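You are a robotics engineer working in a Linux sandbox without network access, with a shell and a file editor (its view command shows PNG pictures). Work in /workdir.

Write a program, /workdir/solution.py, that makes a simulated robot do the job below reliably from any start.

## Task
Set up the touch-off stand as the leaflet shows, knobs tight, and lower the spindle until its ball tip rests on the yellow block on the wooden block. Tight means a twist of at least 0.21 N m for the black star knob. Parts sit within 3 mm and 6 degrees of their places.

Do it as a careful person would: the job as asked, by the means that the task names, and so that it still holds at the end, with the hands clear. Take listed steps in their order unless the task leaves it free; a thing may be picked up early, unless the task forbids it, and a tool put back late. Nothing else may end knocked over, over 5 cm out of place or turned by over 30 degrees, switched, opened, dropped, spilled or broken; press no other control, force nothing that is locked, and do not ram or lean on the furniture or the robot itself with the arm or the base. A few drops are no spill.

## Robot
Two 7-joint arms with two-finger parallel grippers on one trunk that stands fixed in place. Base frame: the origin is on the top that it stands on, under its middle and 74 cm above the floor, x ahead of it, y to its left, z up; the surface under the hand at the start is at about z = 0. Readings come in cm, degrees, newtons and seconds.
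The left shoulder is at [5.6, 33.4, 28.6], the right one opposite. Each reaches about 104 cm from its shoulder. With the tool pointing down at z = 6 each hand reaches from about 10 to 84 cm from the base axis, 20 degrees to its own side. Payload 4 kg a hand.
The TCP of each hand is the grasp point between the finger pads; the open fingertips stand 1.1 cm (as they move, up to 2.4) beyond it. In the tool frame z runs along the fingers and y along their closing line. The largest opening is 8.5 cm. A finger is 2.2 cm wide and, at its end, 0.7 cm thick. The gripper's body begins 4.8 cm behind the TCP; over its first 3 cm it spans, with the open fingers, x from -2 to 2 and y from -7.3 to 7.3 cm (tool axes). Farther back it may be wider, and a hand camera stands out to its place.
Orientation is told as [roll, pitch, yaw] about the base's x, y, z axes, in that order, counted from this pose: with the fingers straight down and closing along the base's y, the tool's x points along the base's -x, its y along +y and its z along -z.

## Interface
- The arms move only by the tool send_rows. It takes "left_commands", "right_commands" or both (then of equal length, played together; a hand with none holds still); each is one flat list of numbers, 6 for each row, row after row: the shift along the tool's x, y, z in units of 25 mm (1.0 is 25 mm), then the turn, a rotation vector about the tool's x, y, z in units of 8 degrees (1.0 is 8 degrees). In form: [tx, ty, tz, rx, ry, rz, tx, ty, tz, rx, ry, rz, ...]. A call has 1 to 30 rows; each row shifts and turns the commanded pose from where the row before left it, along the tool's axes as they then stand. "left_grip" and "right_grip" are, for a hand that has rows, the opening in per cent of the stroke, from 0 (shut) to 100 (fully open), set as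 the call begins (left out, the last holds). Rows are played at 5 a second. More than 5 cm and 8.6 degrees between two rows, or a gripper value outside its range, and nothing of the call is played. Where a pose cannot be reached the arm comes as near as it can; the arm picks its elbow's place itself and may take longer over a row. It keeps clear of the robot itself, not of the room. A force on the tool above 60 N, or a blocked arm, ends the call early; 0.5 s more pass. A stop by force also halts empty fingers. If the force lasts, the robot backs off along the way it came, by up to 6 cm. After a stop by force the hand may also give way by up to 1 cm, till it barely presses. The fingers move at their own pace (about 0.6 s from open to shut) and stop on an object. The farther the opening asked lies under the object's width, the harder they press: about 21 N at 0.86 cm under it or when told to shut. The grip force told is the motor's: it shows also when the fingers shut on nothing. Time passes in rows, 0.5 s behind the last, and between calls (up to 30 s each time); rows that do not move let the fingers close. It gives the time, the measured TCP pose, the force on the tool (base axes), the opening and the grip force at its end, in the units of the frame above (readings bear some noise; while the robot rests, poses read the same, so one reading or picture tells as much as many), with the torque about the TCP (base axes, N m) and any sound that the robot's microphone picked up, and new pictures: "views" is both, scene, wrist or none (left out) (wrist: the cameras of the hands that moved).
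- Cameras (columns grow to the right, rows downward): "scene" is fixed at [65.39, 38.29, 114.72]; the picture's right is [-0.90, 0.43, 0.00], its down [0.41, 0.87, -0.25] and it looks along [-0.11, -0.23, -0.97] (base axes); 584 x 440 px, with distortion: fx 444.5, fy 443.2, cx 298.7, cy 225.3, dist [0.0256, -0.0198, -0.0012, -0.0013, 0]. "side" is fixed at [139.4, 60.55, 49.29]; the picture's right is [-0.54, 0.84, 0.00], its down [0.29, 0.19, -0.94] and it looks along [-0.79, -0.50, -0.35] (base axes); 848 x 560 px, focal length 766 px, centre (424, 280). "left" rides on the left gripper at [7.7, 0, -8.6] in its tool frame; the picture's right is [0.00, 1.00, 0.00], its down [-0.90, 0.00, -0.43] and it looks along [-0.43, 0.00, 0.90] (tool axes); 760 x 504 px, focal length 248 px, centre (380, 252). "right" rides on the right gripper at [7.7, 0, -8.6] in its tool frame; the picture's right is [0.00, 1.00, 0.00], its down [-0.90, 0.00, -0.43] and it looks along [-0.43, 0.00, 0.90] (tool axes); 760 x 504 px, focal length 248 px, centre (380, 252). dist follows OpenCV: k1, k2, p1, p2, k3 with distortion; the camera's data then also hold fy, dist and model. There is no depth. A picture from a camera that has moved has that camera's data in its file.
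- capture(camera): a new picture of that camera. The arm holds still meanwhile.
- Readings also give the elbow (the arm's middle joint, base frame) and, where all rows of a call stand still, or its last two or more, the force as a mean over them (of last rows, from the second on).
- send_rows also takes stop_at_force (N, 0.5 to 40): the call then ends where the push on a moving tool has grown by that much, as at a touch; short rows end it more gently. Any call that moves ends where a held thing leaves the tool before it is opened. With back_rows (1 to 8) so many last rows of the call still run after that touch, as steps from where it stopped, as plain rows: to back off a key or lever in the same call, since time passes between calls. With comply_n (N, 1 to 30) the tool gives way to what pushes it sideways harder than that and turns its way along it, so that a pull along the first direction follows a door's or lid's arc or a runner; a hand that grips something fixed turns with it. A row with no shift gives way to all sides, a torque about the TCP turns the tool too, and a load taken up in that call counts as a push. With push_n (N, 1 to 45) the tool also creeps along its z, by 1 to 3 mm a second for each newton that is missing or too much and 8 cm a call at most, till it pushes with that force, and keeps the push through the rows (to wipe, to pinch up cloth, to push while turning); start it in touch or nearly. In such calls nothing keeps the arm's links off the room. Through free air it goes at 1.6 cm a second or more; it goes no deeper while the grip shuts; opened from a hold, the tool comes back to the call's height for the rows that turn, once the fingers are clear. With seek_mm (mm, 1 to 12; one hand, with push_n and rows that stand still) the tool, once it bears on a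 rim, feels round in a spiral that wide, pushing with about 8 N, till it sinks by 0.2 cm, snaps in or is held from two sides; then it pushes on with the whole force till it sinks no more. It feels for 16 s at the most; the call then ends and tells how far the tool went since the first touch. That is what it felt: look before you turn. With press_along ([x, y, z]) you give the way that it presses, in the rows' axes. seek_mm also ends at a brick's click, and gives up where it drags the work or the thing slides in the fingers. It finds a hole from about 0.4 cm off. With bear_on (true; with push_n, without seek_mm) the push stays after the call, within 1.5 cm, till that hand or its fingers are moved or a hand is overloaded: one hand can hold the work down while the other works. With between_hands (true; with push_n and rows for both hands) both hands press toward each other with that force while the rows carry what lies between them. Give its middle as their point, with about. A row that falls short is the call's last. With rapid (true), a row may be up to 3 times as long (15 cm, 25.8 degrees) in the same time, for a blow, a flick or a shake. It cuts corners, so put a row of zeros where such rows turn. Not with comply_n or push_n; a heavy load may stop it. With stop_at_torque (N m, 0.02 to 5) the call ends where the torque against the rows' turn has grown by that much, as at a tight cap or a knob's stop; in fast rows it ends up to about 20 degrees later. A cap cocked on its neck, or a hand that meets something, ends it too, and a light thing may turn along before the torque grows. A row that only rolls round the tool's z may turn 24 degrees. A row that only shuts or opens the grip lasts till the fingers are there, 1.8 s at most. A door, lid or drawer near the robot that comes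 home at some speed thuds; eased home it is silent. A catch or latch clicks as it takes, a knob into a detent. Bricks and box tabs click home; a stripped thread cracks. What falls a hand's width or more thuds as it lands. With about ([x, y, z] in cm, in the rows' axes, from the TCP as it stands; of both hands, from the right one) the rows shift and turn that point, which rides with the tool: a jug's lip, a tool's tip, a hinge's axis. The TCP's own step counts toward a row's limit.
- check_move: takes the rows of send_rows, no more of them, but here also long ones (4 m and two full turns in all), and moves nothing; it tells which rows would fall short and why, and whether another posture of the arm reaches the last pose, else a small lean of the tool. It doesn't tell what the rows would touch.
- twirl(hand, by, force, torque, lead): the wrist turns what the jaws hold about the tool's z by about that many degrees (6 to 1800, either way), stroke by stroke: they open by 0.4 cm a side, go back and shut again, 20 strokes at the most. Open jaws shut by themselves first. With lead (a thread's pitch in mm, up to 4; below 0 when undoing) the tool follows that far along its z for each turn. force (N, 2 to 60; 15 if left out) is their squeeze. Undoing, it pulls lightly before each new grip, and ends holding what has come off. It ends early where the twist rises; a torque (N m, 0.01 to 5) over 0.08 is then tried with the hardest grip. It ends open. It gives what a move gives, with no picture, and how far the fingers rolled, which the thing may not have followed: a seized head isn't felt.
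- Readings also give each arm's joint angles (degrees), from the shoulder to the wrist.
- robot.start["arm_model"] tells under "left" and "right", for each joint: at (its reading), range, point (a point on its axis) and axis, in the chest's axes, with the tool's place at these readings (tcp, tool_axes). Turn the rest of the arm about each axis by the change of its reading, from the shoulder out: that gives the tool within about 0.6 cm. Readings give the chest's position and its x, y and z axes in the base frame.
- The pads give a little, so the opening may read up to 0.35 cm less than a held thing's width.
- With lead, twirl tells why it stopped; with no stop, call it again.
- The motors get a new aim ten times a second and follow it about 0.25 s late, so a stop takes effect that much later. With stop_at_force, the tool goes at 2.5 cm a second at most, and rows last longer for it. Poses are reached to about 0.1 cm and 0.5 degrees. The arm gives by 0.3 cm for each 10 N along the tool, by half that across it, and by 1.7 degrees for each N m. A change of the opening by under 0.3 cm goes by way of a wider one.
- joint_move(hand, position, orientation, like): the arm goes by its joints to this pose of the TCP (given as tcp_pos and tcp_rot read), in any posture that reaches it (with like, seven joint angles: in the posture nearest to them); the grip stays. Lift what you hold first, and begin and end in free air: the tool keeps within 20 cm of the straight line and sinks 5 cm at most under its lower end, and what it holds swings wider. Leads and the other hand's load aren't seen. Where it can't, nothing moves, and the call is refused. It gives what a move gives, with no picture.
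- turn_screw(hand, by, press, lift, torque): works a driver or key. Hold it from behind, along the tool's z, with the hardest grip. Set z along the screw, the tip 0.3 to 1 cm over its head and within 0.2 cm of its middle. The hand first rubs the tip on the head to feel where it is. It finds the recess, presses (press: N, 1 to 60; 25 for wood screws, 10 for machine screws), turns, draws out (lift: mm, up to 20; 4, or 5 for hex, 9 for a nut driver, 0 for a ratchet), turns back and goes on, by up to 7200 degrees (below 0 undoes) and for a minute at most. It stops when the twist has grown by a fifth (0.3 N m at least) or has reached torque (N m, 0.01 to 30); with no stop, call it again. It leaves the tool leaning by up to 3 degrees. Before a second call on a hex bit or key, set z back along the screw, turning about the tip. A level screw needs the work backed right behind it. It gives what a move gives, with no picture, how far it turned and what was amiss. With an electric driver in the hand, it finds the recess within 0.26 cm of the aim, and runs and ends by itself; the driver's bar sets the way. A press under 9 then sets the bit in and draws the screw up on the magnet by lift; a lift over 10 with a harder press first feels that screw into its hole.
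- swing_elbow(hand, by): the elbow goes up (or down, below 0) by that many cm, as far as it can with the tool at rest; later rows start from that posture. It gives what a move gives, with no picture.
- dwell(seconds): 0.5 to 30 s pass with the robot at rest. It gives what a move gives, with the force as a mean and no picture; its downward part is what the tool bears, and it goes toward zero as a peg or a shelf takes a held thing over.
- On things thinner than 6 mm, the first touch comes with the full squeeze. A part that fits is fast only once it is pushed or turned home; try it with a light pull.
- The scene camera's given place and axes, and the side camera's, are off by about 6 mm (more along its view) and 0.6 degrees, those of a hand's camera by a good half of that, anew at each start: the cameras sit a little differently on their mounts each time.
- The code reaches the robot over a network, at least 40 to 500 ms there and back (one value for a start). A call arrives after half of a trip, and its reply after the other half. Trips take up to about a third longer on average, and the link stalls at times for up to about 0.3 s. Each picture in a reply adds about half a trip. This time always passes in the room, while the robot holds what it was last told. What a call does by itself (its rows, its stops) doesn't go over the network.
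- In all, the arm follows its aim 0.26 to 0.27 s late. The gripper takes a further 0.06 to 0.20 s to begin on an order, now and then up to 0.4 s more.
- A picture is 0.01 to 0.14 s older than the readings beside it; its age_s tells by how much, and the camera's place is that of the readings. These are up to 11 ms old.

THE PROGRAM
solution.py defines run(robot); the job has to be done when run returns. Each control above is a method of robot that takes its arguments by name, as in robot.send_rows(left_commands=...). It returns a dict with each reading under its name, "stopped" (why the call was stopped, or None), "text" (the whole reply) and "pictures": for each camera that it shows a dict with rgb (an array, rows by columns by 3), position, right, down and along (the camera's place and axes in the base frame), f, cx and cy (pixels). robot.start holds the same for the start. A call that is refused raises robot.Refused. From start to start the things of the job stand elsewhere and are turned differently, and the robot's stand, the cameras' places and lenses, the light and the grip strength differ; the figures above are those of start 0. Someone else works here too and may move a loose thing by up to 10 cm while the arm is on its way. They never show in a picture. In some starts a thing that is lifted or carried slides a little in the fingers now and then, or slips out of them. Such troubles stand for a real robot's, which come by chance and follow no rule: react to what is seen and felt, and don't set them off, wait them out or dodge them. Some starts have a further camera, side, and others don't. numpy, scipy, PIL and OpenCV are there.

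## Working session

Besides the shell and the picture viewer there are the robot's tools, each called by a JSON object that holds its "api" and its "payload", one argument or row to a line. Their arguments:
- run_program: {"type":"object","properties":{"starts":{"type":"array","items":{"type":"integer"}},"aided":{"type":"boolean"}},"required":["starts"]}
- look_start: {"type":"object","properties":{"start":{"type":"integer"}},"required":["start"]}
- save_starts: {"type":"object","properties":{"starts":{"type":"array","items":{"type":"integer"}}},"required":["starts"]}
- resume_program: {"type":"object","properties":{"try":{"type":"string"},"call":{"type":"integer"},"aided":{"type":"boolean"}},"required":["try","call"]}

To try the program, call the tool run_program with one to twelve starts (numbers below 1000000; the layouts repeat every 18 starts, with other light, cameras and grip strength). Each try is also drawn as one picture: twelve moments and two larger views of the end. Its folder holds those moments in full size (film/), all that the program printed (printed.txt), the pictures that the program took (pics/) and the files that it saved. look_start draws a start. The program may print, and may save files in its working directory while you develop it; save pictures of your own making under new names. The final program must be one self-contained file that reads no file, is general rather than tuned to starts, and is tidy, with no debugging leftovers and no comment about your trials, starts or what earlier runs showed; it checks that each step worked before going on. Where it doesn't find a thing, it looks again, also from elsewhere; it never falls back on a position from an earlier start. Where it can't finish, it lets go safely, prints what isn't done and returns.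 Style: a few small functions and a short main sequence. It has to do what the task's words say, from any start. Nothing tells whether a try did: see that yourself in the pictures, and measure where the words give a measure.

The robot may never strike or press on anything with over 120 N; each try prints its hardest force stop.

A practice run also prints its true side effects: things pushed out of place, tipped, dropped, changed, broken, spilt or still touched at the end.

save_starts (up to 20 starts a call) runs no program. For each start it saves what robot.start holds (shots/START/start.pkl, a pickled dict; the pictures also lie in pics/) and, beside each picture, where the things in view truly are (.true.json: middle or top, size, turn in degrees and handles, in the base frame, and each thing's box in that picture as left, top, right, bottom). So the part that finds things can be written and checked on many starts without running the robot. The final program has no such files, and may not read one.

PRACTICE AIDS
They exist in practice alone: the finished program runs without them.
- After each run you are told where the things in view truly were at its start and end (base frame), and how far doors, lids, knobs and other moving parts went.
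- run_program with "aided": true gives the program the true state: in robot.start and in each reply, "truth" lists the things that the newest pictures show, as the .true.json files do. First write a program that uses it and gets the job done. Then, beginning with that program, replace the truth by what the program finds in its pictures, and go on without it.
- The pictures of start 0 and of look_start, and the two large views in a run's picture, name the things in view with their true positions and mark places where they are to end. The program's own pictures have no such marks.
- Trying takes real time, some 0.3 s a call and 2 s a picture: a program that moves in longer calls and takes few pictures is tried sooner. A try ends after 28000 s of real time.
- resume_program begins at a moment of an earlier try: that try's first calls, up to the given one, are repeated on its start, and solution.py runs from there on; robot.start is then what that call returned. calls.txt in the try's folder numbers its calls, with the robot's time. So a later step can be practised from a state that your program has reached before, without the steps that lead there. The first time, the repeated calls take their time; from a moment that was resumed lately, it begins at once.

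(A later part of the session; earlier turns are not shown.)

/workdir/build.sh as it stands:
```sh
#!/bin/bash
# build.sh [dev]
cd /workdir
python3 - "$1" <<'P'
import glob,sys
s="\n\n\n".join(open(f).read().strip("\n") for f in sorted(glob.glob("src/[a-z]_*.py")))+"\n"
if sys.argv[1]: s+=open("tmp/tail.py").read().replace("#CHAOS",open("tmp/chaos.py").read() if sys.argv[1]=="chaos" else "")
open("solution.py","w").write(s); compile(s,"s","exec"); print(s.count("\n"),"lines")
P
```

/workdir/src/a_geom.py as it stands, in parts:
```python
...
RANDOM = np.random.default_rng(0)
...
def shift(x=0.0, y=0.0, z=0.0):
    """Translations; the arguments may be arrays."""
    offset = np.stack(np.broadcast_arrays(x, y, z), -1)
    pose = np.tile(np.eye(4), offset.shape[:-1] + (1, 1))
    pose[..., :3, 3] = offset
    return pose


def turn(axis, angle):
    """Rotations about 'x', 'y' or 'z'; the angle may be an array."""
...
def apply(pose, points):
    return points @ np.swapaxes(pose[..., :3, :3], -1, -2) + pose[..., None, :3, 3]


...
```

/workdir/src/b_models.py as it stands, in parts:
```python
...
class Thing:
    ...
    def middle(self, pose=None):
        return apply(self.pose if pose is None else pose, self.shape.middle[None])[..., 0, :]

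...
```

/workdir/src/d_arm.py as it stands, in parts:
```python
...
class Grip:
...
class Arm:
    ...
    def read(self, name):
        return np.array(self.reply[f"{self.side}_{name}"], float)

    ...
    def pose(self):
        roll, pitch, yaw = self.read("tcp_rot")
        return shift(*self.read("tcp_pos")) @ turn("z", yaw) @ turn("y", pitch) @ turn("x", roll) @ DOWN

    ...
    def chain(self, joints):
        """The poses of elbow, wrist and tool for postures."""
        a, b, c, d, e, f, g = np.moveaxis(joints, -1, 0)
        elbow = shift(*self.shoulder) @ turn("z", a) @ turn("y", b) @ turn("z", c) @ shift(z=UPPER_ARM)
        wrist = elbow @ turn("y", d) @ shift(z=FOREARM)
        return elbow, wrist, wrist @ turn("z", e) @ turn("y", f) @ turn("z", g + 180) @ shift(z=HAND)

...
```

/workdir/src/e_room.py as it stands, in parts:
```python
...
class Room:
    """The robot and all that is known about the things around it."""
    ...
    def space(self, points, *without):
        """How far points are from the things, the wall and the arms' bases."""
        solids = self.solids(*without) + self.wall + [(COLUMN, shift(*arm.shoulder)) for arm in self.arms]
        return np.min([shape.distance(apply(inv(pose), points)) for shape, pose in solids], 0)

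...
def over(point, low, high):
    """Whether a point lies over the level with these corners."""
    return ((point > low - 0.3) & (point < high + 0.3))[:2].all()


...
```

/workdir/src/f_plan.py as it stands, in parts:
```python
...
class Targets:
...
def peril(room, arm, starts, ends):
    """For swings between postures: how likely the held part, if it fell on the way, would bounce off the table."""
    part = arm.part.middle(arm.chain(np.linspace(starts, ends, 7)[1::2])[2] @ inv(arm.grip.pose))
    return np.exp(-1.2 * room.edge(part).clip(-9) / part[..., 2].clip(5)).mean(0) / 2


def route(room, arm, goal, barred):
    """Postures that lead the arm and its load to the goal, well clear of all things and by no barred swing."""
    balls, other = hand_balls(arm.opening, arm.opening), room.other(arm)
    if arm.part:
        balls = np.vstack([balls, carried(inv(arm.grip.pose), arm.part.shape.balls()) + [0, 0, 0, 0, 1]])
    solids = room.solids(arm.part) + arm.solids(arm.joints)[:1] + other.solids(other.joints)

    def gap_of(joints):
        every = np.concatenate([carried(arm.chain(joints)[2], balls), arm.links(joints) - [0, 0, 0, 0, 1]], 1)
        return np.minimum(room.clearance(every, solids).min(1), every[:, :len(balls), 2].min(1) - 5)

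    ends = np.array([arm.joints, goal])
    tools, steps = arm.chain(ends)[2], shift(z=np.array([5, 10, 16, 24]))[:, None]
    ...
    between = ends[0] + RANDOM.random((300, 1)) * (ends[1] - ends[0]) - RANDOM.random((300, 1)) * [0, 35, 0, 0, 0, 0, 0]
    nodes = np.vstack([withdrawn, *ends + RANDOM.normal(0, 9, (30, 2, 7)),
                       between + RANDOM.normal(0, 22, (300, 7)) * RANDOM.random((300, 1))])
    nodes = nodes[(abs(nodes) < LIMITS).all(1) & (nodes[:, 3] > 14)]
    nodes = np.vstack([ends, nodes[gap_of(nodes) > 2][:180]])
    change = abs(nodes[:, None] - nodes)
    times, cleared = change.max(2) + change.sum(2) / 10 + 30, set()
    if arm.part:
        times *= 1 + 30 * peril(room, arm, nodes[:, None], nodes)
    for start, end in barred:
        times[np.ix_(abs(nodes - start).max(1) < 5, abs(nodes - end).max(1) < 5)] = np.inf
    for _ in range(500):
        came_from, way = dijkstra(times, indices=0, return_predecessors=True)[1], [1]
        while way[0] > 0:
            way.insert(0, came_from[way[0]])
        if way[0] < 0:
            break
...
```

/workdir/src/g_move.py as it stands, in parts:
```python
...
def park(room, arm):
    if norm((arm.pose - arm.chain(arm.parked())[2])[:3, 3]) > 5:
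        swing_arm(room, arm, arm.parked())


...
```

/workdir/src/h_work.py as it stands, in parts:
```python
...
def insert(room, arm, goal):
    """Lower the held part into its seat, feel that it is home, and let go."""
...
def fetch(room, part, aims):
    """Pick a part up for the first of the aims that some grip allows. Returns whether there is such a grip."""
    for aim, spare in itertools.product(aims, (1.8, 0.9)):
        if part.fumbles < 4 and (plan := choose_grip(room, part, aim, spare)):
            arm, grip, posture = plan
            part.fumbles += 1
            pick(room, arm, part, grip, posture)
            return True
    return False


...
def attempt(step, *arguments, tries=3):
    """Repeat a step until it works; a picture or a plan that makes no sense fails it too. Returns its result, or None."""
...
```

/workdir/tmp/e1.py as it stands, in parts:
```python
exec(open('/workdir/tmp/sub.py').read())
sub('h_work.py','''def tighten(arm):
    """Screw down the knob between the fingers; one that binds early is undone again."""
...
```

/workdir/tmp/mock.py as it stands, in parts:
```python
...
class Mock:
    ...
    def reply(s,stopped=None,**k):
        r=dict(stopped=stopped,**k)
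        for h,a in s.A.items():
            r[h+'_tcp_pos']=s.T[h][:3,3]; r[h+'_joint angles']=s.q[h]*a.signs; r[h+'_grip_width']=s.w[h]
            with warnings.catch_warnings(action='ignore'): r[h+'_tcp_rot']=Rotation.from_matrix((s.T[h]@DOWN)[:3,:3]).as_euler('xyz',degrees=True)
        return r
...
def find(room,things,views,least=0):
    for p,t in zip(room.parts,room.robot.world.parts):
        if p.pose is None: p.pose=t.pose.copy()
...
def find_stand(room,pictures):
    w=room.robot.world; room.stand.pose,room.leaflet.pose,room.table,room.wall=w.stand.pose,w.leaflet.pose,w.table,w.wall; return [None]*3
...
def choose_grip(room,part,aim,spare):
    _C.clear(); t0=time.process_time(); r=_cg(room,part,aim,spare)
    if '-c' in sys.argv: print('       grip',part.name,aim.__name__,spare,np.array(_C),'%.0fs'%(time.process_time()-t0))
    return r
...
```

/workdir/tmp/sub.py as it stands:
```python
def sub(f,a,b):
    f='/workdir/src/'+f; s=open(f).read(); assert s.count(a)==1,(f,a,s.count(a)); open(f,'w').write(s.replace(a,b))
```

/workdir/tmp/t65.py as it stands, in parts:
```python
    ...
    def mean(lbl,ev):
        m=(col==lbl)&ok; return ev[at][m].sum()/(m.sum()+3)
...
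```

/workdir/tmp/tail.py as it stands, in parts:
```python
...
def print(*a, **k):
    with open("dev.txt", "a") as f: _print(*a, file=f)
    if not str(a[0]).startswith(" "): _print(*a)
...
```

```bash
cd /workdir && cat > tmp/t93.py <<'P'
import sys
args=sys.argv[1:]; __name__='x'
exec(open('/workdir/tmp/mock.py').read())
m=Mock(4); w=m.world; k=1
for p in w.parts[:k]: p.pose=w.stand.pose@p.seat
part=w.parts[k]; part.pose=shift(18,14.5)@turn('z',180)@part.rests[2]; print(part.pose)
room=Room(m); find_stand(room,{}); find(room,0,0)
for a in room.arms: a.calibrated=True
for p in room.parts[:k]: p.seated=True
for a in room.arms: park(room,a)
arm,grip,q=choose_grip(room,room.parts[k],seat,1.8) or choose_grip(room,room.parts[k],free_places,1.8)
print(arm.side,q,arm.chain(q)[2],arm.joints)
_p=passable; cnt=[0,0]
def passable(arm,gap_of,s,e):
    r=_p(arm,gap_of,s,e); cnt[0]+=1; cnt[1]+=r
    if cnt[0]<25:
        J=np.linspace(s,e,12); print(r,s.round(),e.round(),gap_of(J).round(1))
    return r
print(route(room,arm,q,[]),cnt)
P
OMP_NUM_THREADS=1 python3 tmp/t93.py
```

```text
[[-0.  -0.  -1.  19.2]
 [ 0.  -1.   0.  14.5]
 [-1.   0.   0.   3. ]
 [ 0.   0.   0.   1. ]]
right [138.86  69.3  -48.78  92.95 -22.65  55.2  123.19] [[ 0.38  0.    0.92 16.12]
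 [ 0.   -1.   -0.   14.5 ]
 [ 0.92  0.   -0.38 11.68]
 [ 0.    0.    0.    1.  ]] [ 12. -10.   0.  55.   0. 108. 146.]
False [ 12. -10.   0.  55.   0. 108. 146.] [139.  69. -49.  93. -23.  55. 123.] [ 3.   3.   3.   3.   3.   3.   1.   3.  -1.6 -8.6 -1.2  2.1]
False [ 33.   5. -17.  60.  -1.  99. 138.] [139.  69. -49.  93. -23.  55. 123.] [ 3.   3.   3.   3.   3.   1.1  3.   0.  -5.7 -6.1 -0.2  2.1]
True [ 12. -10.   0.  55.   0. 108. 146.] [ 37.  -4.  -4.  63.  -6.  96. 143.] [3. 3. 3. 3. 3. 3. 3. 3. 3. 3. 3. 3.]
False [ 37.  -4.  -4.  63.  -6.  96. 143.] [139.  69. -49.  93. -23.  55. 123.] [ 3.   3.   3.   3.   3.   1.8  3.   1.4 -5.2 -6.1 -0.2  2.1]
True [ 12. -10.   0.  55.   0. 108. 146.] [ 38. -10. -11.  62.  -7.  97. 139.] [3. 3. 3. 3. 3. 3. 3. 3. 3. 3. 3. 3.]
False [ 38. -10. -11.  62.  -7.  97. 139.] [139.  69. -49.  93. -23.  55. 123.] [ 3.   3.   3.   3.   3.   2.5  3.   1.1 -4.8 -6.2 -0.4  2.1]
True [ 12. -10.   0.  55.   0. 108. 146.] [ 43.  13.  -2.  69.  -1.  92. 146.] [3. 3. 3. 3. 3. 3. 3. 3. 3. 3. 3. 3.]
False [ 43.  13.  -2.  69.  -1.  92. 146.] [139.  69. -49.  93. -23.  55. 123.] [ 3.   3.   3.   1.5  2.4  2.6  1.8 -1.9 -7.3 -4.6  0.5  2.1]
True [ 12. -10.   0.  55.   0. 108. 146.] [ 44.   9. -13.  64.  -6.  95. 141.] [3. 3. 3. 3. 3. 3. 3. 3. 3. 3. 3. 3.]
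False [ 44.   9. -13.  64.  -6.  95. 141.] [139.  69. -49.  93. -23.  55. 123.] [ 3.   3.   3.   3.   0.5  3.   1.4 -1.6 -7.2 -4.7  0.4  2.1]
True [ 12. -10.   0.  55.   0. 108. 146.] [ 44.  -1. -24.  59. -16.  96. 139.] [3. 3. 3. 3. 3. 3. 3. 3. 3. 3. 3. 3.]
False [ 44.  -1. -24.  59. -16.  96. 139.] [139.  69. -49.  93. -23.  55. 123.] [ 3.   3.   3.   3.   3.   0.9  3.   0.1 -6.1 -5.4 -0.   2.1]
False [ 43.  11. -10.  61.  -3.  83. 128.] [139.  69. -49.  93. -23.  55. 123.] [ 3.   3.   3.   2.2 -0.3  2.4 -2.  -1.7 -7.1 -4.7  0.4  2.1]
True [ 12. -10.   0.  55.   0. 108. 146.] [ 45.  10. -23.  71. -11.  92. 141.] [3. 3. 3. 3. 3. 3. 3. 3. 3. 3. 3. 3.]
False [ 45.  10. -23.  71. -11.  92. 141.] [139.  69. -49.  93. -23.  55. 123.] [ 3.   3.   3.   3.   3.   3.   3.  -1.9 -7.2 -4.7  0.2  2.1]
True [ 12. -10.   0.  55.   0. 108. 146.] [ 52.  -1. -17.  66.  -3.  89. 144.] [3. 3. 3. 3. 3. 3. 3. 3. 3. 3. 3. 3.]
False [ 52.  -1. -17.  66.  -3.  89. 144.] [139.  69. -49.  93. -23.  55. 123.] [ 3.   3.   3.   3.   3.   3.   2.1 -1.3 -7.1 -4.5  0.3  2.1]
False [ 52.  -7. -16.  68.  -7.  91. 138.] [139.  69. -49.  93. -23.  55. 123.] [ 3.   3.   3.   3.   3.   3.   3.  -0.6 -6.4 -4.6  0.2  2.1]
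False [ 48.  -3. -31.  90. -13.  78. 141.] [139.  69. -49.  93. -23.  55. 123.] [ 3.   3.   3.   3.   3.   3.   3.  -0.1 -6.1 -5.2 -0.3  2.1]
False [ 56.   5. -17.  67.  -7.  90. 138.] [139.  69. -49.  93. -23.  55. 123.] [ 3.   3.   3.   3.   2.3  3.   1.2 -3.  -8.3 -3.7  0.7  2.1]
True [ 12. -10.   0.  55.   0. 108. 146.] [ 59.  11. -17.  69.  -8.  90. 136.] [3. 3. 3. 3. 3. 3. 3. 3. 3. 3. 3. 3.]
False [ 59.  11. -17.  69.  -8.  90. 136.] [139.  69. -49.  93. -23.  55. 123.] [ 3.   3.   3.   1.8  2.6  3.   1.1 -4.1 -8.6 -3.2  0.9  2.1]
False [ 58.  -8. -20.  82. -20.  84. 136.] [139.  69. -49.  93. -23.  55. 123.] [ 3.   3.   3.   3.   3.   3.   3.  -1.  -6.3 -4.8  0.2  2.1]
False [ 60.  23. -11.  66.  -4.  87. 137.] [139.  69. -49.  93. -23.  55. 123.] [ 3.   1.1 -0.8  1.5  0.1  1.  -1.3 -6.  -7.3 -2.3  1.4  2.1]
[] [630, np.int64(130)]
```

```bash
cd /workdir && python3 - <<'P'
import sys; sys.path.insert(0,'tmp')
from sub import sub
sub('h_work.py','''    for aim, spare in itertools.product(aims, (1.8, 0.9)):
        if part.fumbles < 4''','''    for aim, spare in itertools.product(aims if part.fumbles < 3 else [free_places], (1.8, 0.9)):
        if part.fumbles < 4''')
P
export OMP_NUM_THREADS=1 OPENBLAS_NUM_THREADS=1; (timeout 560 python3 tmp/t92.py 3 30 345 > tmp/o1.txt 2>&1 & timeout 560 python3 tmp/t92.py 4 30 6 > tmp/o2.txt 2>&1; wait); cat tmp/o1.txt tmp/o2.txt
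```

```text
0 layout 14 first knob rest 1 [ 22. -37.   1.] => True 1 shove 0 clock 261 cpu 4
1 layout 4 bushing rest 2 [113.  -6.   2.] => False 0 shove 10 clock 27 cpu 86
2 layout 7 second knob rest 2 [33.  3.  1.] => True 3 shove 0 clock 336 cpu 15
3 layout 10 first knob rest 2 [65.  6.  1.] => True 3 shove 0 clock 297 cpu 12
4 layout 1 bushing rest 2 [81.  5.  2.] => True 3 shove 0 clock 158 cpu 63
5 layout 5 first knob rest 3 [23. -5.  1.] => True 2 shove 0 clock 301 cpu 14
6 layout 4 bushing rest 2 [ 57. -24.   2.] => True 1 shove 0 clock 81 cpu 7
7 layout 7 second knob rest 3 [10. 21.  1.] => True 4 shove 0 clock 376 cpu 23
8 layout 0 bushing rest 1 [35. 22.  2.] => True 0 shove 0 clock 45 cpu 1
9 layout 13 first knob rest 3 [  9. -25.   1.] => False 17 shove 0 clock 115 cpu 82
10 layout 6 bushing rest 2 [ 85. -29.   2.] => True 1 shove 0 clock 85 cpu 6
11 layout 0 bushing rest 1 [72.  9.  2.] => True 0 shove 0 clock 46 cpu 1
12 layout 7 second knob rest 1 [62. 22.  1.] => True 1 shove 0 clock 259 cpu 10
13 layout 15 bushing rest 2 [15. -8.  2.] => True 2 shove 0 clock 131 cpu 17
14 layout 11 second knob rest 1 [ 35. -35.   1.] => True 1 shove 0 clock 260 cpu 5
15 layout 10 second knob rest 1 [69. 22.  1.] => True 1 shove 0 clock 261 cpu 3
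16 layout 8 second knob rest 3 [56.  4.  1.] => True 2 shove 0 clock 309 cpu 15
17 layout 0 bushing rest 1 [91. 34.  2.] => True 0 shove 0 clock 43 cpu 1
18 layout 1 first knob rest 1 [40. 18.  1.] => True 2 shove 0 clock 312 cpu 48
19 layout 9 first knob rest 3 [13.  6.  1.] => True 2 shove 0 clock 306 cpu 16
20 layout 15 second knob rest 2 [37. 27.  1.] => True 5 shove 0 clock 264 cpu 23
21 layout 4 bushing rest 1 [ 49. -24.   2.] => True 0 shove 0 clock 42 cpu 1
22 layout 7 first knob rest 3 [26.  2.  1.] => True 3 shove 0 clock 351 cpu 22
23 layout 2 first knob rest 1 [42. -4.  1.] => True 1 shove 0 clock 257 cpu 5
24 layout 15 bushing rest 1 [38. -4.  2.] => True 1 shove 0 clock 86 cpu 8
25 layout 9 second knob rest 2 [15. 22.  1.] => True 1 shove 0 clock 261 cpu 5
26 layout 8 first knob rest 2 [41. -7.  1.] => True 1 shove 0 clock 257 cpu 5
27 layout 12 first knob rest 1 [60. 36.  1.] => True 1 shove 0 clock 253 cpu 4
28 layout 7 second knob rest 1 [24. 22.  1.] => True 1 shove 0 clock 257 cpu 8
29 layout 7 first knob rest 3 [50. 28.  1.] => True 4 shove 0 clock 347 cpu 30
ok 28 of 30 laydowns 64
0 layout 13 spindle rest 0 [-0. 14.  2.] => True 0 shove 0 clock 50 cpu 4
1 layout 16 spindle rest 0 [ 55. -24.   2.] => True 0 shove 0 clock 51 cpu 6
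2 layout 7 spindle rest 0 [48. 33.  2.] => True 0 shove 0 clock 50 cpu 3
3 layout 16 spindle rest 0 [46.  3.  2.] => True 0 shove 0 clock 48 cpu 4
4 layout 2 spindle rest 0 [26. 25.  2.] => True 0 shove 0 clock 48 cpu 8
5 layout 9 spindle rest 0 [14. -5.  2.] => True 0 shove 0 clock 56 cpu 5
6 layout 14 spindle rest 0 [23. 28.  2.] => True 0 shove 0 clock 52 cpu 3
7 layout 17 spindle rest 0 [40. 22.  2.] => True 0 shove 0 clock 52 cpu 6
8 layout 1 spindle rest 0 [34. 29.  2.] => True 0 shove 0 clock 51 cpu 7
9 layout 7 spindle rest 0 [83.  7.  2.] => True 1 shove 0 clock 83 cpu 9
10 layout 17 spindle rest 0 [57. -4.  2.] => True 0 shove 0 clock 44 cpu 5
11 layout 12 spindle rest 0 [70. 12.  2.] => True 0 shove 0 clock 48 cpu 2
12 layout 9 spindle rest 0 [38. -4.  2.] => True 0 shove 0 clock 52 cpu 4
13 layout 12 spindle rest 0 [72. 11.  2.] => True 0 shove 0 clock 53 cpu 4
14 layout 12 spindle rest 0 [46. 29.  2.] => True 0 shove 0 clock 46 cpu 5
15 layout 5 spindle rest 0 [ 57. -37.   2.] => True 0 shove 0 clock 52 cpu 5
16 layout 15 spindle rest 0 [35. 22.  2.] => True 0 shove 0 clock 51 cpu 3
17 layout 9 spindle rest 0 [37. 15.  2.] => True 0 shove 0 clock 53 cpu 4
18 layout 16 spindle rest 0 [ 73. -21.   2.] => True 0 shove 0 clock 49 cpu 10
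19 layout 17 spindle rest 0 [61. 26.  2.] => True 0 shove 0 clock 56 cpu 3
20 layout 7 spindle rest 0 [39. 27.  2.] => True 0 shove 0 clock 46 cpu 4
21 layout 0 spindle rest 0 [15.  4.  2.] => True 0 shove 0 clock 49 cpu 4
22 layout 1 spindle rest 0 [53. 24.  2.] => True 0 shove 0 clock 47 cpu 7
23 layout 4 spindle rest 0 [ 57. -28.   2.] => True 0 shove 0 clock 49 cpu 3
24 layout 8 spindle rest 0 [ 38. -26.   2.] => True 0 shove 0 clock 45 cpu 3
25 layout 4 spindle rest 0 [ 76. -27.   2.] => True 0 shove 0 clock 44 cpu 4
26 layout 13 spindle rest 0 [11. 16.  2.] => True 0 shove 0 clock 47 cpu 8
27 layout 13 spindle rest 0 [ 7. 11.  2.] => True 0 shove 0 clock 49 cpu 5
28 layout 16 spindle rest 0 [ 50. -26.   2.] => True 0 shove 0 clock 48 cpu 4
29 layout 7 spindle rest 0 [71.  4.  2.] => True 0 shove 0 clock 52 cpu 5
ok 30 of 30 laydowns 1
```

View /workdir/runs/025_start206/film.png

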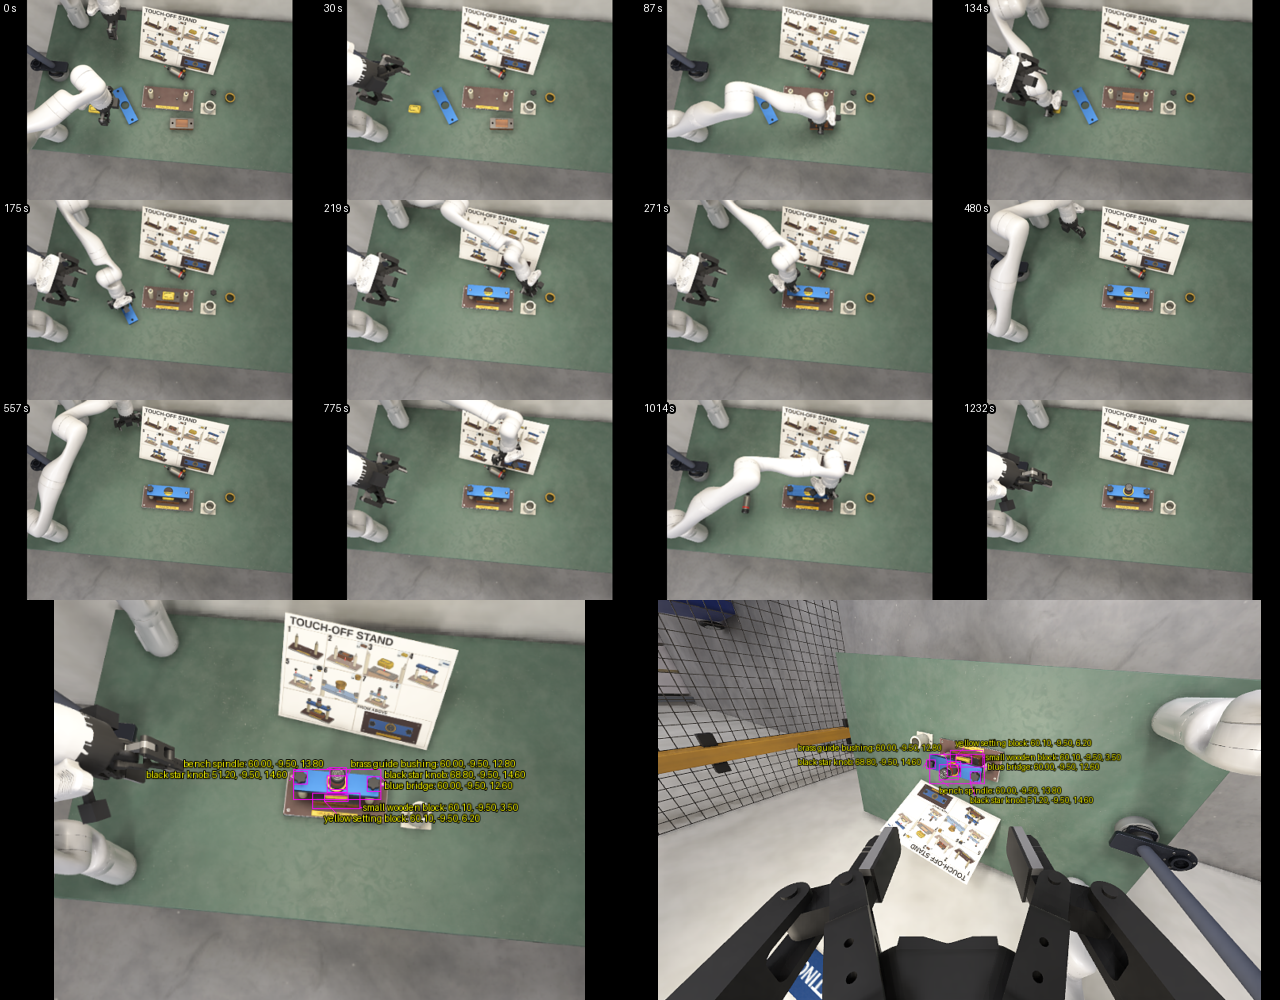

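```bash
cd /workdir; export OMP_NUM_THREADS=1 OPENBLAS_NUM_THREADS=1; timeout 400 python3 tmp/t92.py 3 30 345 9,20 -p 2>&1 | head -90
```

```text
    pick first knob left tilt 60 t=0
         now [  9.3 -24.5   9.1] z [ 0. -0. -1.] x [-0.2  1.  -0. ]
    lay_down
the left arm finds no way
         now [  9.3 -24.5   9.1] z [ 0. -0. -1.] x [-0.2  1.  -0. ]
    lay_down
the left arm finds no way
         now [  9.3 -24.5   9.1] z [ 0. -0. -1.] x [-0.2  1.  -0. ]
    lay_down
the left arm finds no way
         now [  9.3 -24.5   9.1] z [ 0. -0. -1.] x [-0.2  1.  -0. ]
    lay_down
the left arm finds no way
         now [  9.3 -24.5   9.1] z [ 0. -0. -1.] x [-0.2  1.  -0. ]
    lay_down
the left arm finds no way
         now [  9.3 -24.5   9.1] z [ 0. -0. -1.] x [-0.2  1.  -0. ]
    lay_down
the left arm finds no way
         now [  9.3 -24.5   9.1] z [ 0. -0. -1.] x [-0.2  1.  -0. ]
    lay_down
the left arm finds no way
         now [  9.3 -24.5   9.1] z [ 0. -0. -1.] x [-0.2  1.  -0. ]
    lay_down
the left arm finds no way
         now [  9.3 -24.5   9.1] z [ 0. -0. -1.] x [-0.2  1.  -0. ]
    lay_down
the left arm finds no way
         now [  9.3 -24.5   9.1] z [ 0. -0. -1.] x [-0.2  1.  -0. ]
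    lay_down
the left arm finds no way
         now [  9.3 -24.5   9.1] z [ 0. -0. -1.] x [-0.2  1.  -0. ]
    lay_down
the left arm finds no way
         now [  9.3 -24.5   9.1] z [ 0. -0. -1.] x [-0.2  1.  -0. ]
    lay_down
the left arm finds no way
         now [  9.3 -24.5   9.1] z [ 0. -0. -1.] x [-0.2  1.  -0. ]
    lay_down
the left arm finds no way
         now [  9.3 -24.5   9.1] z [ 0. -0. -1.] x [-0.2  1.  -0. ]
    lay_down
the left arm finds no way
         now [  9.3 -24.5   9.1] z [ 0. -0. -1.] x [-0.2  1.  -0. ]
    lay_down
         now [ 29.  -30.    1.4] z [-0.5 -0.9  0. ] x [ 0.4 -0.2  0.9]
    pick first knob right tilt 61 t=46
         now [ 29.  -30.    9.4] z [-0.5 -0.9  0. ] x [ 0.4 -0.2  0.9]
    lay_down
         now [ 38.  -33.    1.1] z [-0. -0.  1.] x [ 0.9  0.5 -0. ]
    pick first knob left tilt 7 t=92
         now [ 38.  -33.    9.1] z [-0. -0.  1.] x [ 0.9  0.5 -0. ]
    lay_down
the left arm finds no way
         now [ 38.  -33.    9.1] z [-0. -0.  1.] x [ 0.9  0.5 -0. ]

9 layout 13 first knob rest 3 [  9. -25.   1.] => False 17 shove 0 clock 115 cpu 82
    pick second knob right tilt 30 t=0
         now [37.3 26.9  9.4] z [-0.9  0.4  0. ] x [-0.2 -0.5 -0.9]
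    lay_down
the right arm finds no way
         now [37.3 26.9  9.4] z [-0.9  0.4  0. ] x [-0.2 -0.5 -0.9]
    lay_down
the right arm finds no way
         now [37.3 26.9  9.4] z [-0.9  0.4  0. ] x [-0.2 -0.5 -0.9]
    lay_down
the right arm finds no way
         now [37.3 26.9  9.4] z [-0.9  0.4  0. ] x [-0.2 -0.5 -0.9]
    lay_down
the right arm finds no way
         now [37.3 26.9  9.4] z [-0.9  0.4  0. ] x [-0.2 -0.5 -0.9]
    lay_down
         now [ 56.  -41.    1.1] z [-0. -0.  1.] x [ 0.  1. -0.]
    pick second knob right tilt 0 t=48
         now [ 56.  -41.    9.1] z [-0. -0.  1.] x [ 0.  1. -0.]
    insert tilt 0 [  56    9    0  107    0   64 -109]
         now [25.4 -3.8 15.3] z [-0. -0.  1.] x [-0.7  0.7 -0. ]

20 layout 15 second knob rest 2 [37. 27.  1.] => True 5 shove 0 clock 264 cpu 19
ok 1 of 2 laydowns 22
```

```bash
cd /workdir && cat > tmp/t94.py <<'P'
# collect carry route problems from the tumble stress, pickled for replay
import sys,io,contextlib
args=sys.argv[1:]; __name__='x'
exec(open('/workdir/tmp/mock.py').read())
CASES=[]
_route=route
def route(room,arm,goal,barred):
    if arm.part:
        CASES.append(dict(i=room.robot.i,poses=[p.pose.copy() for p in room.parts],q=[a.joints for a in room.arms],w=[a.opening for a in room.arms],arm=room.arms.index(arm),part=room.parts.index(arm.part),grip=arm.grip.pose.copy(),goal=goal.copy()))
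    r=_route(room,arm,goal,barred)
    return r if len(r) else goal[None]
rng=np.random.default_rng(int(args[0]))
for n in range(int(args[1])):
    i=int(rng.integers(18)); k=int(rng.choice([0,1,3,4,5,6,6])); m=Mock(i); m.i=i; w=m.world
    for p in w.parts[:k]: p.pose=w.stand.pose@p.seat
    part=w.parts[k]; r=int(rng.integers(0,len(part.rests))) if k!=6 else 0
    for _ in range(5000):
        pose=shift(*w.stand.middle()[:2]+rng.normal(0,16,2))@turn('z',rng.uniform(0,360))@part.rests[r]
        if w.space(apply(pose,part.shape.points),part).min()>.5 and over(part.middle(pose),w.table[0]+5,w.table[1]-5) and apply(inv(w.stand.pose),part.middle(pose)[None])[0,1]<14: break
    part.pose=pose
    room=Room(m); find_stand(room,{}); find(room,0,0)
    for a in room.arms: a.calibrated=True
    for p in room.parts[:k]: p.seated=True
    with contextlib.redirect_stdout(io.StringIO()) as out:
        for _ in range(6):
            attempt(advance,room,room.parts[k],tries=1)
            if room.parts[k].seated: break
    pickle.dump(CASES,open(f'/workdir/tmp/routes{args[0]}.pkl','wb'))
print(len(CASES))
P
cat > tmp/t95.py <<'P'
import sys,io,contextlib,inspect as _i
args=sys.argv[1:]; __name__='x'
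exec(open('/workdir/tmp/mock.py').read())
SRC=open('/workdir/src/f_plan.py').read(); SRC=SRC[SRC.index('def passable'):]
V={'cur':[], 'old':[('1 + 30 *','1 + 0 *'),(' + [0, 0, 0, 0, 1]])','])')],'nomargin':[(' + [0, 0, 0, 0, 1]])','])')]}
try: exec(open('/workdir/tmp/variants.py').read())
except FileNotFoundError: pass
C=sum((pickle.load(open(f,'rb')) for f in sorted(glob.glob('/workdir/tmp/routes*.pkl'))),[]); M={}
for v in args:
    s=SRC
    for a,b in V[v]: assert a in s,a; s=s.replace(a,b)
    exec(s); _p=passable; res=[]
    def passable(*a): cnt[0]+=1; return _p(*a)
    for n,c in enumerate(C):
        m=M.setdefault(c['i'],None) or Mock(c['i']); M[c['i']]=m
        for a,q,w in zip(m.world.arms,c['q'],c['w']): m.q[a.side]=q; m.T[a.side]=a.chain(q)[2]; m.w[a.side]=w
        room=Room(m); find_stand(room,{})
        for a in room.arms: a.reply=m.reply()
        for p,T in zip(room.parts,c['poses']): p.pose=T
        arm=room.arms[c['arm']]; arm.part=room.parts[c['part']]; arm.grip=Grip(c['grip'],3,4); RANDOM=np.random.default_rng(n); cnt=[0]; t0=time.process_time()
        way=route(room,arm,c['goal'],[]); cpu=time.process_time()-t0
        if len(way):
            W=np.vstack([arm.joints,way]); dt=abs(np.diff(W,axis=0)).max(1)/20+.9
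            res.append((1,cnt[0],cpu,len(way),dt.sum(),(dt*peril(room,arm,W[:-1],W[1:])).sum()))
        else: res.append((0,cnt[0],cpu,0,0,0))
    r=np.array(res); ok=r[:,0]>0
    print(v,len(r),'fail',np.flatnonzero(~ok),'checks q50/90/max',np.quantile(r[ok,1],[.5,.9,1]),'cpu mean/max %.1f %.1f'%(r[:,2].mean(),r[:,2].max()),'hops,T,risk',r[ok,3:].mean(0).round(3).tolist(),flush=True)
P
export OMP_NUM_THREADS=1 OPENBLAS_NUM_THREADS=1; rm -f tmp/variants.py; (timeout 300 python3 tmp/t94.py 11 36 & timeout 300 python3 tmp/t94.py 12 36; wait); (timeout 270 python3 tmp/t95.py cur  & timeout 270 python3 tmp/t95.py old nomargin; wait)
```

```text
63
64
old 127 fail [27] checks q50/90/max [  7.  55. 246.] cpu mean/max 0.3 4.6 hops,T,risk [1.833, 6.323, 0.558]
cur 127 fail [ 27  60  84 120] checks q50/90/max [ 29. 149. 566.] cpu mean/max 0.8 5.4 hops,T,risk [2.39, 7.17, 0.295]
nomargin 127 fail [ 27  60  84 120] checks q50/90/max [ 26. 119. 359.] cpu mean/max 0.7 5.2 hops,T,risk [2.228, 6.995, 0.277]
```

```bash
cd /workdir && cat > tmp/variants.py <<'P'
V['more']=[('range(500)','range(2000)')]
V['steer']=[('                times[hop] = np.inf\n','                times[hop] = np.inf\n                times[list(set(hop) - {0, 1})] *= 1.03\n')]
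V['steer2']=[('                times[hop] = np.inf\n','                times[hop] = np.inf\n                times[list(set(hop) - {0, 1})] *= 1.1\n'),('range(500)','range(1000)')]
P
export OMP_NUM_THREADS=1 OPENBLAS_NUM_THREADS=1; (timeout 400 python3 tmp/t95.py more & timeout 400 python3 tmp/t95.py steer steer2; wait)
```

```text
steer 127 fail [27 84] checks q50/90/max [ 30.  157.8 508. ] cpu mean/max 0.7 4.6 hops,T,risk [2.216, 6.947, 0.316]
more 127 fail [27] checks q50/90/max [ 30.5 183.5 880. ] cpu mean/max 0.9 17.3 hops,T,risk [2.413, 7.255, 0.296]
steer2 127 fail [27] checks q50/90/max [ 32.5 140.5 387. ] cpu mean/max 0.6 8.5 hops,T,risk [2.111, 6.838, 0.339]
```

```bash
cd /workdir && python3 - <<'P'
import sys; sys.path.insert(0,'tmp')
from sub import sub
sub('f_plan.py','range(500)','range(2000)')
P
./build.sh dev
python3 - <<'P'
import glob,json,os
d='runs/025_start206'
caps=[l.split() for l in open(d+'/calls.txt') if 'capture' in l]
pics=[p for p in sorted(glob.glob(d+'/pics/*.json')) if not os.path.basename(p).startswith('000')]
for c,p in zip(caps,pics):
    j=json.load(open(p))
    if 440<float(c[1])<900:
        pos,al=j['position'],j['along']; t=-pos[2]/al[2]
        print(c[0],c[1],os.path.basename(p)[:-5],pos,[round(pos[k]+t*al[k]) for k in (0,1)])
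P
for r in 021_start152 022_start170 024_start188; do echo $r; sed -n '/installed first knob/,/installed second knob/p' runs/$r/dev.txt | grep -v "stop\|twirl" | cut -c1-150 | head -14; grep stock runs/$r/dev.txt | cut -c150-300; done
```

```text
1588 lines
126 477.8 155_right [32.22, 28.42, 19.69] [28, 20]
127 480.1 156_left [36.06, 23.6, 75.56] [43, 35]
128 480.3 157_right [32.22, 28.42, 19.7] [28, 20]
129 480.4 158_scene [61.57, -51.16, 139.31] [58, -13]
130 480.6 159_side [126.58, -60.76, 53.57] [30, 3]
134 496.5 163_left [36.67, 7.84, 29.52] [24, 30]
139 515.0 169_right [36.82, 30.15, 19.74] [32, 22]
140 517.1 170_left [36.4, 24.01, 75.65] [42, 34]
141 517.2 171_right [36.82, 30.15, 19.73] [32, 22]
142 517.4 172_scene [61.57, -51.16, 139.31] [58, -13]
143 517.5 173_side [126.58, -60.76, 53.57] [30, 3]
148 534.9 178_left [39.21, 19.93, 32.64] [26, 28]
153 554.9 184_right [33.47, 33.01, 19.74] [37, 24]
154 556.8 185_left [36.79, 25.02, 75.83] [41, 30]
155 556.9 186_right [33.47, 33.01, 19.73] [37, 24]
156 557.0 187_scene [61.57, -51.16, 139.31] [58, -13]
157 557.2 188_side [126.58, -60.76, 53.57] [30, 3]
163 576.7 194_left [40.03, 19.19, 32.69] [32, 33]
166 587.0 198_left [34.87, 23.42, 32.66] [27, 37]
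170 596.0 202_right [24.31, 13.24, 32.68] [38, 5]
174 602.6 206_right [29.55, 30.07, 17.65] [80, 30]
178 616.1 210_right [4.85, 9.91, 33.52] [10, 13]
182 625.5 215_left [31.02, -18.94, 32.68] [31, -4]
186 642.1 219_right [57.98, -34.22, 24.53] [58, 1]
190 650.8 223_left [77.19, 36.54, 33.54] [72, 33]
194 659.8 228_right [17.69, -3.34, 29.62] [-4, -16]
197 667.1 231_right [80.13, 0.98, 32.15] [81, 3]
200 674.7 234_right [37.6, -35.8, 32.69] [24, -28]
203 683.2 237_right [83.98, -11.34, 33.55] [78, -11]
206 689.8 240_right [61.84, -38.58, 32.73] [54, -25]
209 695.8 244_right [15.53, -51.8, 24.5] [-2, -21]
213 704.0 248_right [84.09, -32.44, 33.57] [79, -36]
217 714.0 252_left [90.34, 30.1, 40.8] [94, 30]
221 719.4 256_left [94.38, 9.42, 28.57] [104, 9]
225 732.4 261_right [83.49, -11.29, 17.71] [133, -11]
228 736.1 264_right [83.51, -31.95, 17.72] [133, -32]
232 776.0 269_left [70.92, 0.42, 24.13] [65, 10]
235 792.6 272_left [69.35, 2.62, 19.92] [61, 7]
245 811.3 282_left [28.04, -21.59, 20.09] [28, -12]
255 833.8 293_left [70.06, 2.14, 21.82] [68, 6]
264 851.5 302_left [33.27, -2.24, 18.12] [27, 9]
274 880.7 313_right [21.91, 17.49, 15.07] [32, 0]
021_start152
  [140 t480/518] == installed first knob True cpu 46
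  [143 t491/533] recognise second knob merit 0.70 shown 0.94 moved [-0.05 -0.07  0.  ] tilt 90
  [143 t491/533] study second knob [67.12  7.15  1.44] 
  [146 t507/554] recognise spindle merit 0.80 shown 1.00 moved [0.04 0.05 0.  ] tilt 90
  [146 t507/554] study spindle [62.1   6.04  1.82] 
  [153 t522/564] picked spindle left tilt 0 width 3.56 off [-0.01  0.   -0.05  0.    0.3   0.  ]
  [153 t522/564] make_reachable done
the spindle left the fingers
  [157 t533/579] recognise second knob merit 0.79 shown 0.85 moved [ 0.02 -0.12  0.  ] tilt 90
  [157 t533/579] study second knob [67.03  7.16  1.44] 
  [164 t548/592] picked second knob left tilt 15 width 1.84 off [-0.05  0.   -0.06  0.    0.1  -0.  ]
  [166 t551/596] gauge 0.44 0.55 0.56 0.57 0.58 slid [-0.03 -0.   -0.19] ry -2.3 
  [170 t559/604] lowered True off [0.1  0.01 0.04 0.24 0.04 0.22] tool tilt 8
  [172 t564/608] laid down
8]), ('firs', [83.7, -4.1, 1.1]), ('seco', [67.2, 7.2, 1.4]), ('bush', [92.3, -6.5, 1.5]), ('spin', [62.0, 6.0, 1.8]), ('leaf', [64.2, 19.9, 11.7])]
022_start170
  [122 t469/621] == installed first knob True cpu 49
the second knob is hard to find
  [213 t714/942] recognise second knob merit -0.10 shown 1.00 moved [0. 0. 0.] tilt 90
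the second knob is not where it seemed to be
  [233 t752/1002] found second knob [67.03  7.16  1.44] tilt 90 
  [237 t769/1024] recognise second knob merit 0.62 shown 0.94 moved [0.14 0.14 0.  ] tilt 90
  [237 t769/1024] study second knob [67.17  7.3   1.44] 
  [240 t784/1044] recognise second knob merit 0.65 shown 0.70 moved [-0.13 -0.05  0.  ] tilt 90
  [240 t784/1044] study second knob [67.04  7.25  1.44] 
the second knob needs another grip
  [244 t800/1067] recognise second knob merit 0.62 shown 0.93 moved [-0.01 -0.12  0.  ] tilt 90
  [244 t800/1067] study second knob [67.03  7.13  1.44] 
  [248 t821/1096] recognise spindle merit 0.79 shown 1.00 moved [-0.03  0.04  0.  ] tilt 90
  [248 t821/1096] study spindle [62.07  6.03  1.82] 
8]), ('firs', [83.8, -4.3, 1.1]), ('seco', None), ('bush', [92.5, -6.6, 1.5]), ('spin', [62.1, 6.0, 1.8]), ('leaf', [64.3, 19.9, 11.7])]
024_start188
  [151 t549/664] == installed first knob True cpu 48
  [154 t561/683] recognise second knob merit 0.73 shown 0.94 moved [-0.13 -0.04  0.  ] tilt 90
  [154 t561/683] study second knob [67.08  7.09  1.44] 
  [157 t579/708] recognise spindle merit 0.75 shown 1.00 moved [-0.01  0.03  0.  ] tilt 90
  [157 t579/708] study spindle [62.07  6.01  1.82] 
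  [164 t595/719] picked spindle left tilt 0 width 3.57 off [ 0.05  0.   -0.02  0.   -0.2   0.  ]
  [164 t595/719] make_reachable done
  [167 t599/725] gauge 0.67 0.73 0.68 0.75 0.69 slid [-0.  0.  0.] ry 0.1 
  [171 t608/733] lowered True off [-0.    0.05 -0.01  0.2   0.04  0.1 ] tool tilt 0
  [173 t613/738] laid down
  [177 t625/753] recognise second knob merit 0.75 shown 0.85 moved [-0.03 -0.03  0.  ] tilt 90
  [177 t625/753] study second knob [66.95  7.19  1.44] 
  [184 t641/765] picked second knob left tilt 15 width 1.79 off [ 0.09  0.    0.05  0.    0.   -0.  ]
the second knob left the fingers
8]), ('firs', [84.0, -4.4, 1.1]), ('seco', [67.2, 7.1, 1.4]), ('bush', [92.7, -6.8, 1.5]), ('spin', [62.3, 6.2, 1.8]), ('leaf', [64.5, 19.8, 11.7])]
```

```bash
cd /workdir; ls; head -c 600 solution.py; wc -l solution.py src/*
```

```text
__pycache__
build.sh
lib0.py
lib1.py
pics
runs
shots
solution.py
src
start0
tmp
"""Set up the touch-off stand as its leaflet shows.

Every thing has a model that is matched to the pictures by colour and then by its edges. Grips and arm postures are
chosen against these models. Lengths are in cm and angles in degrees; a pose is a 4 x 4 matrix in the base frame.
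"""
import itertools
import warnings
from contextlib import contextmanager, suppress
from dataclasses import dataclass, field, replace
from operator import itemgetter

import cv2
import numpy as np
from numpy.linalg import inv, norm
from scipy.sparse.csgraph import dijkstra
from scipy.spatial.transform import Rotati  1588 solution.py
   188 src/a_geom.py
   114 src/b_models.py
   174 src/c_view.py
   176 src/d_arm.py
   203 src/e_room.py
   184 src/f_plan.py
   139 src/g_move.py
   337 src/h_work.py
  3103 total
```

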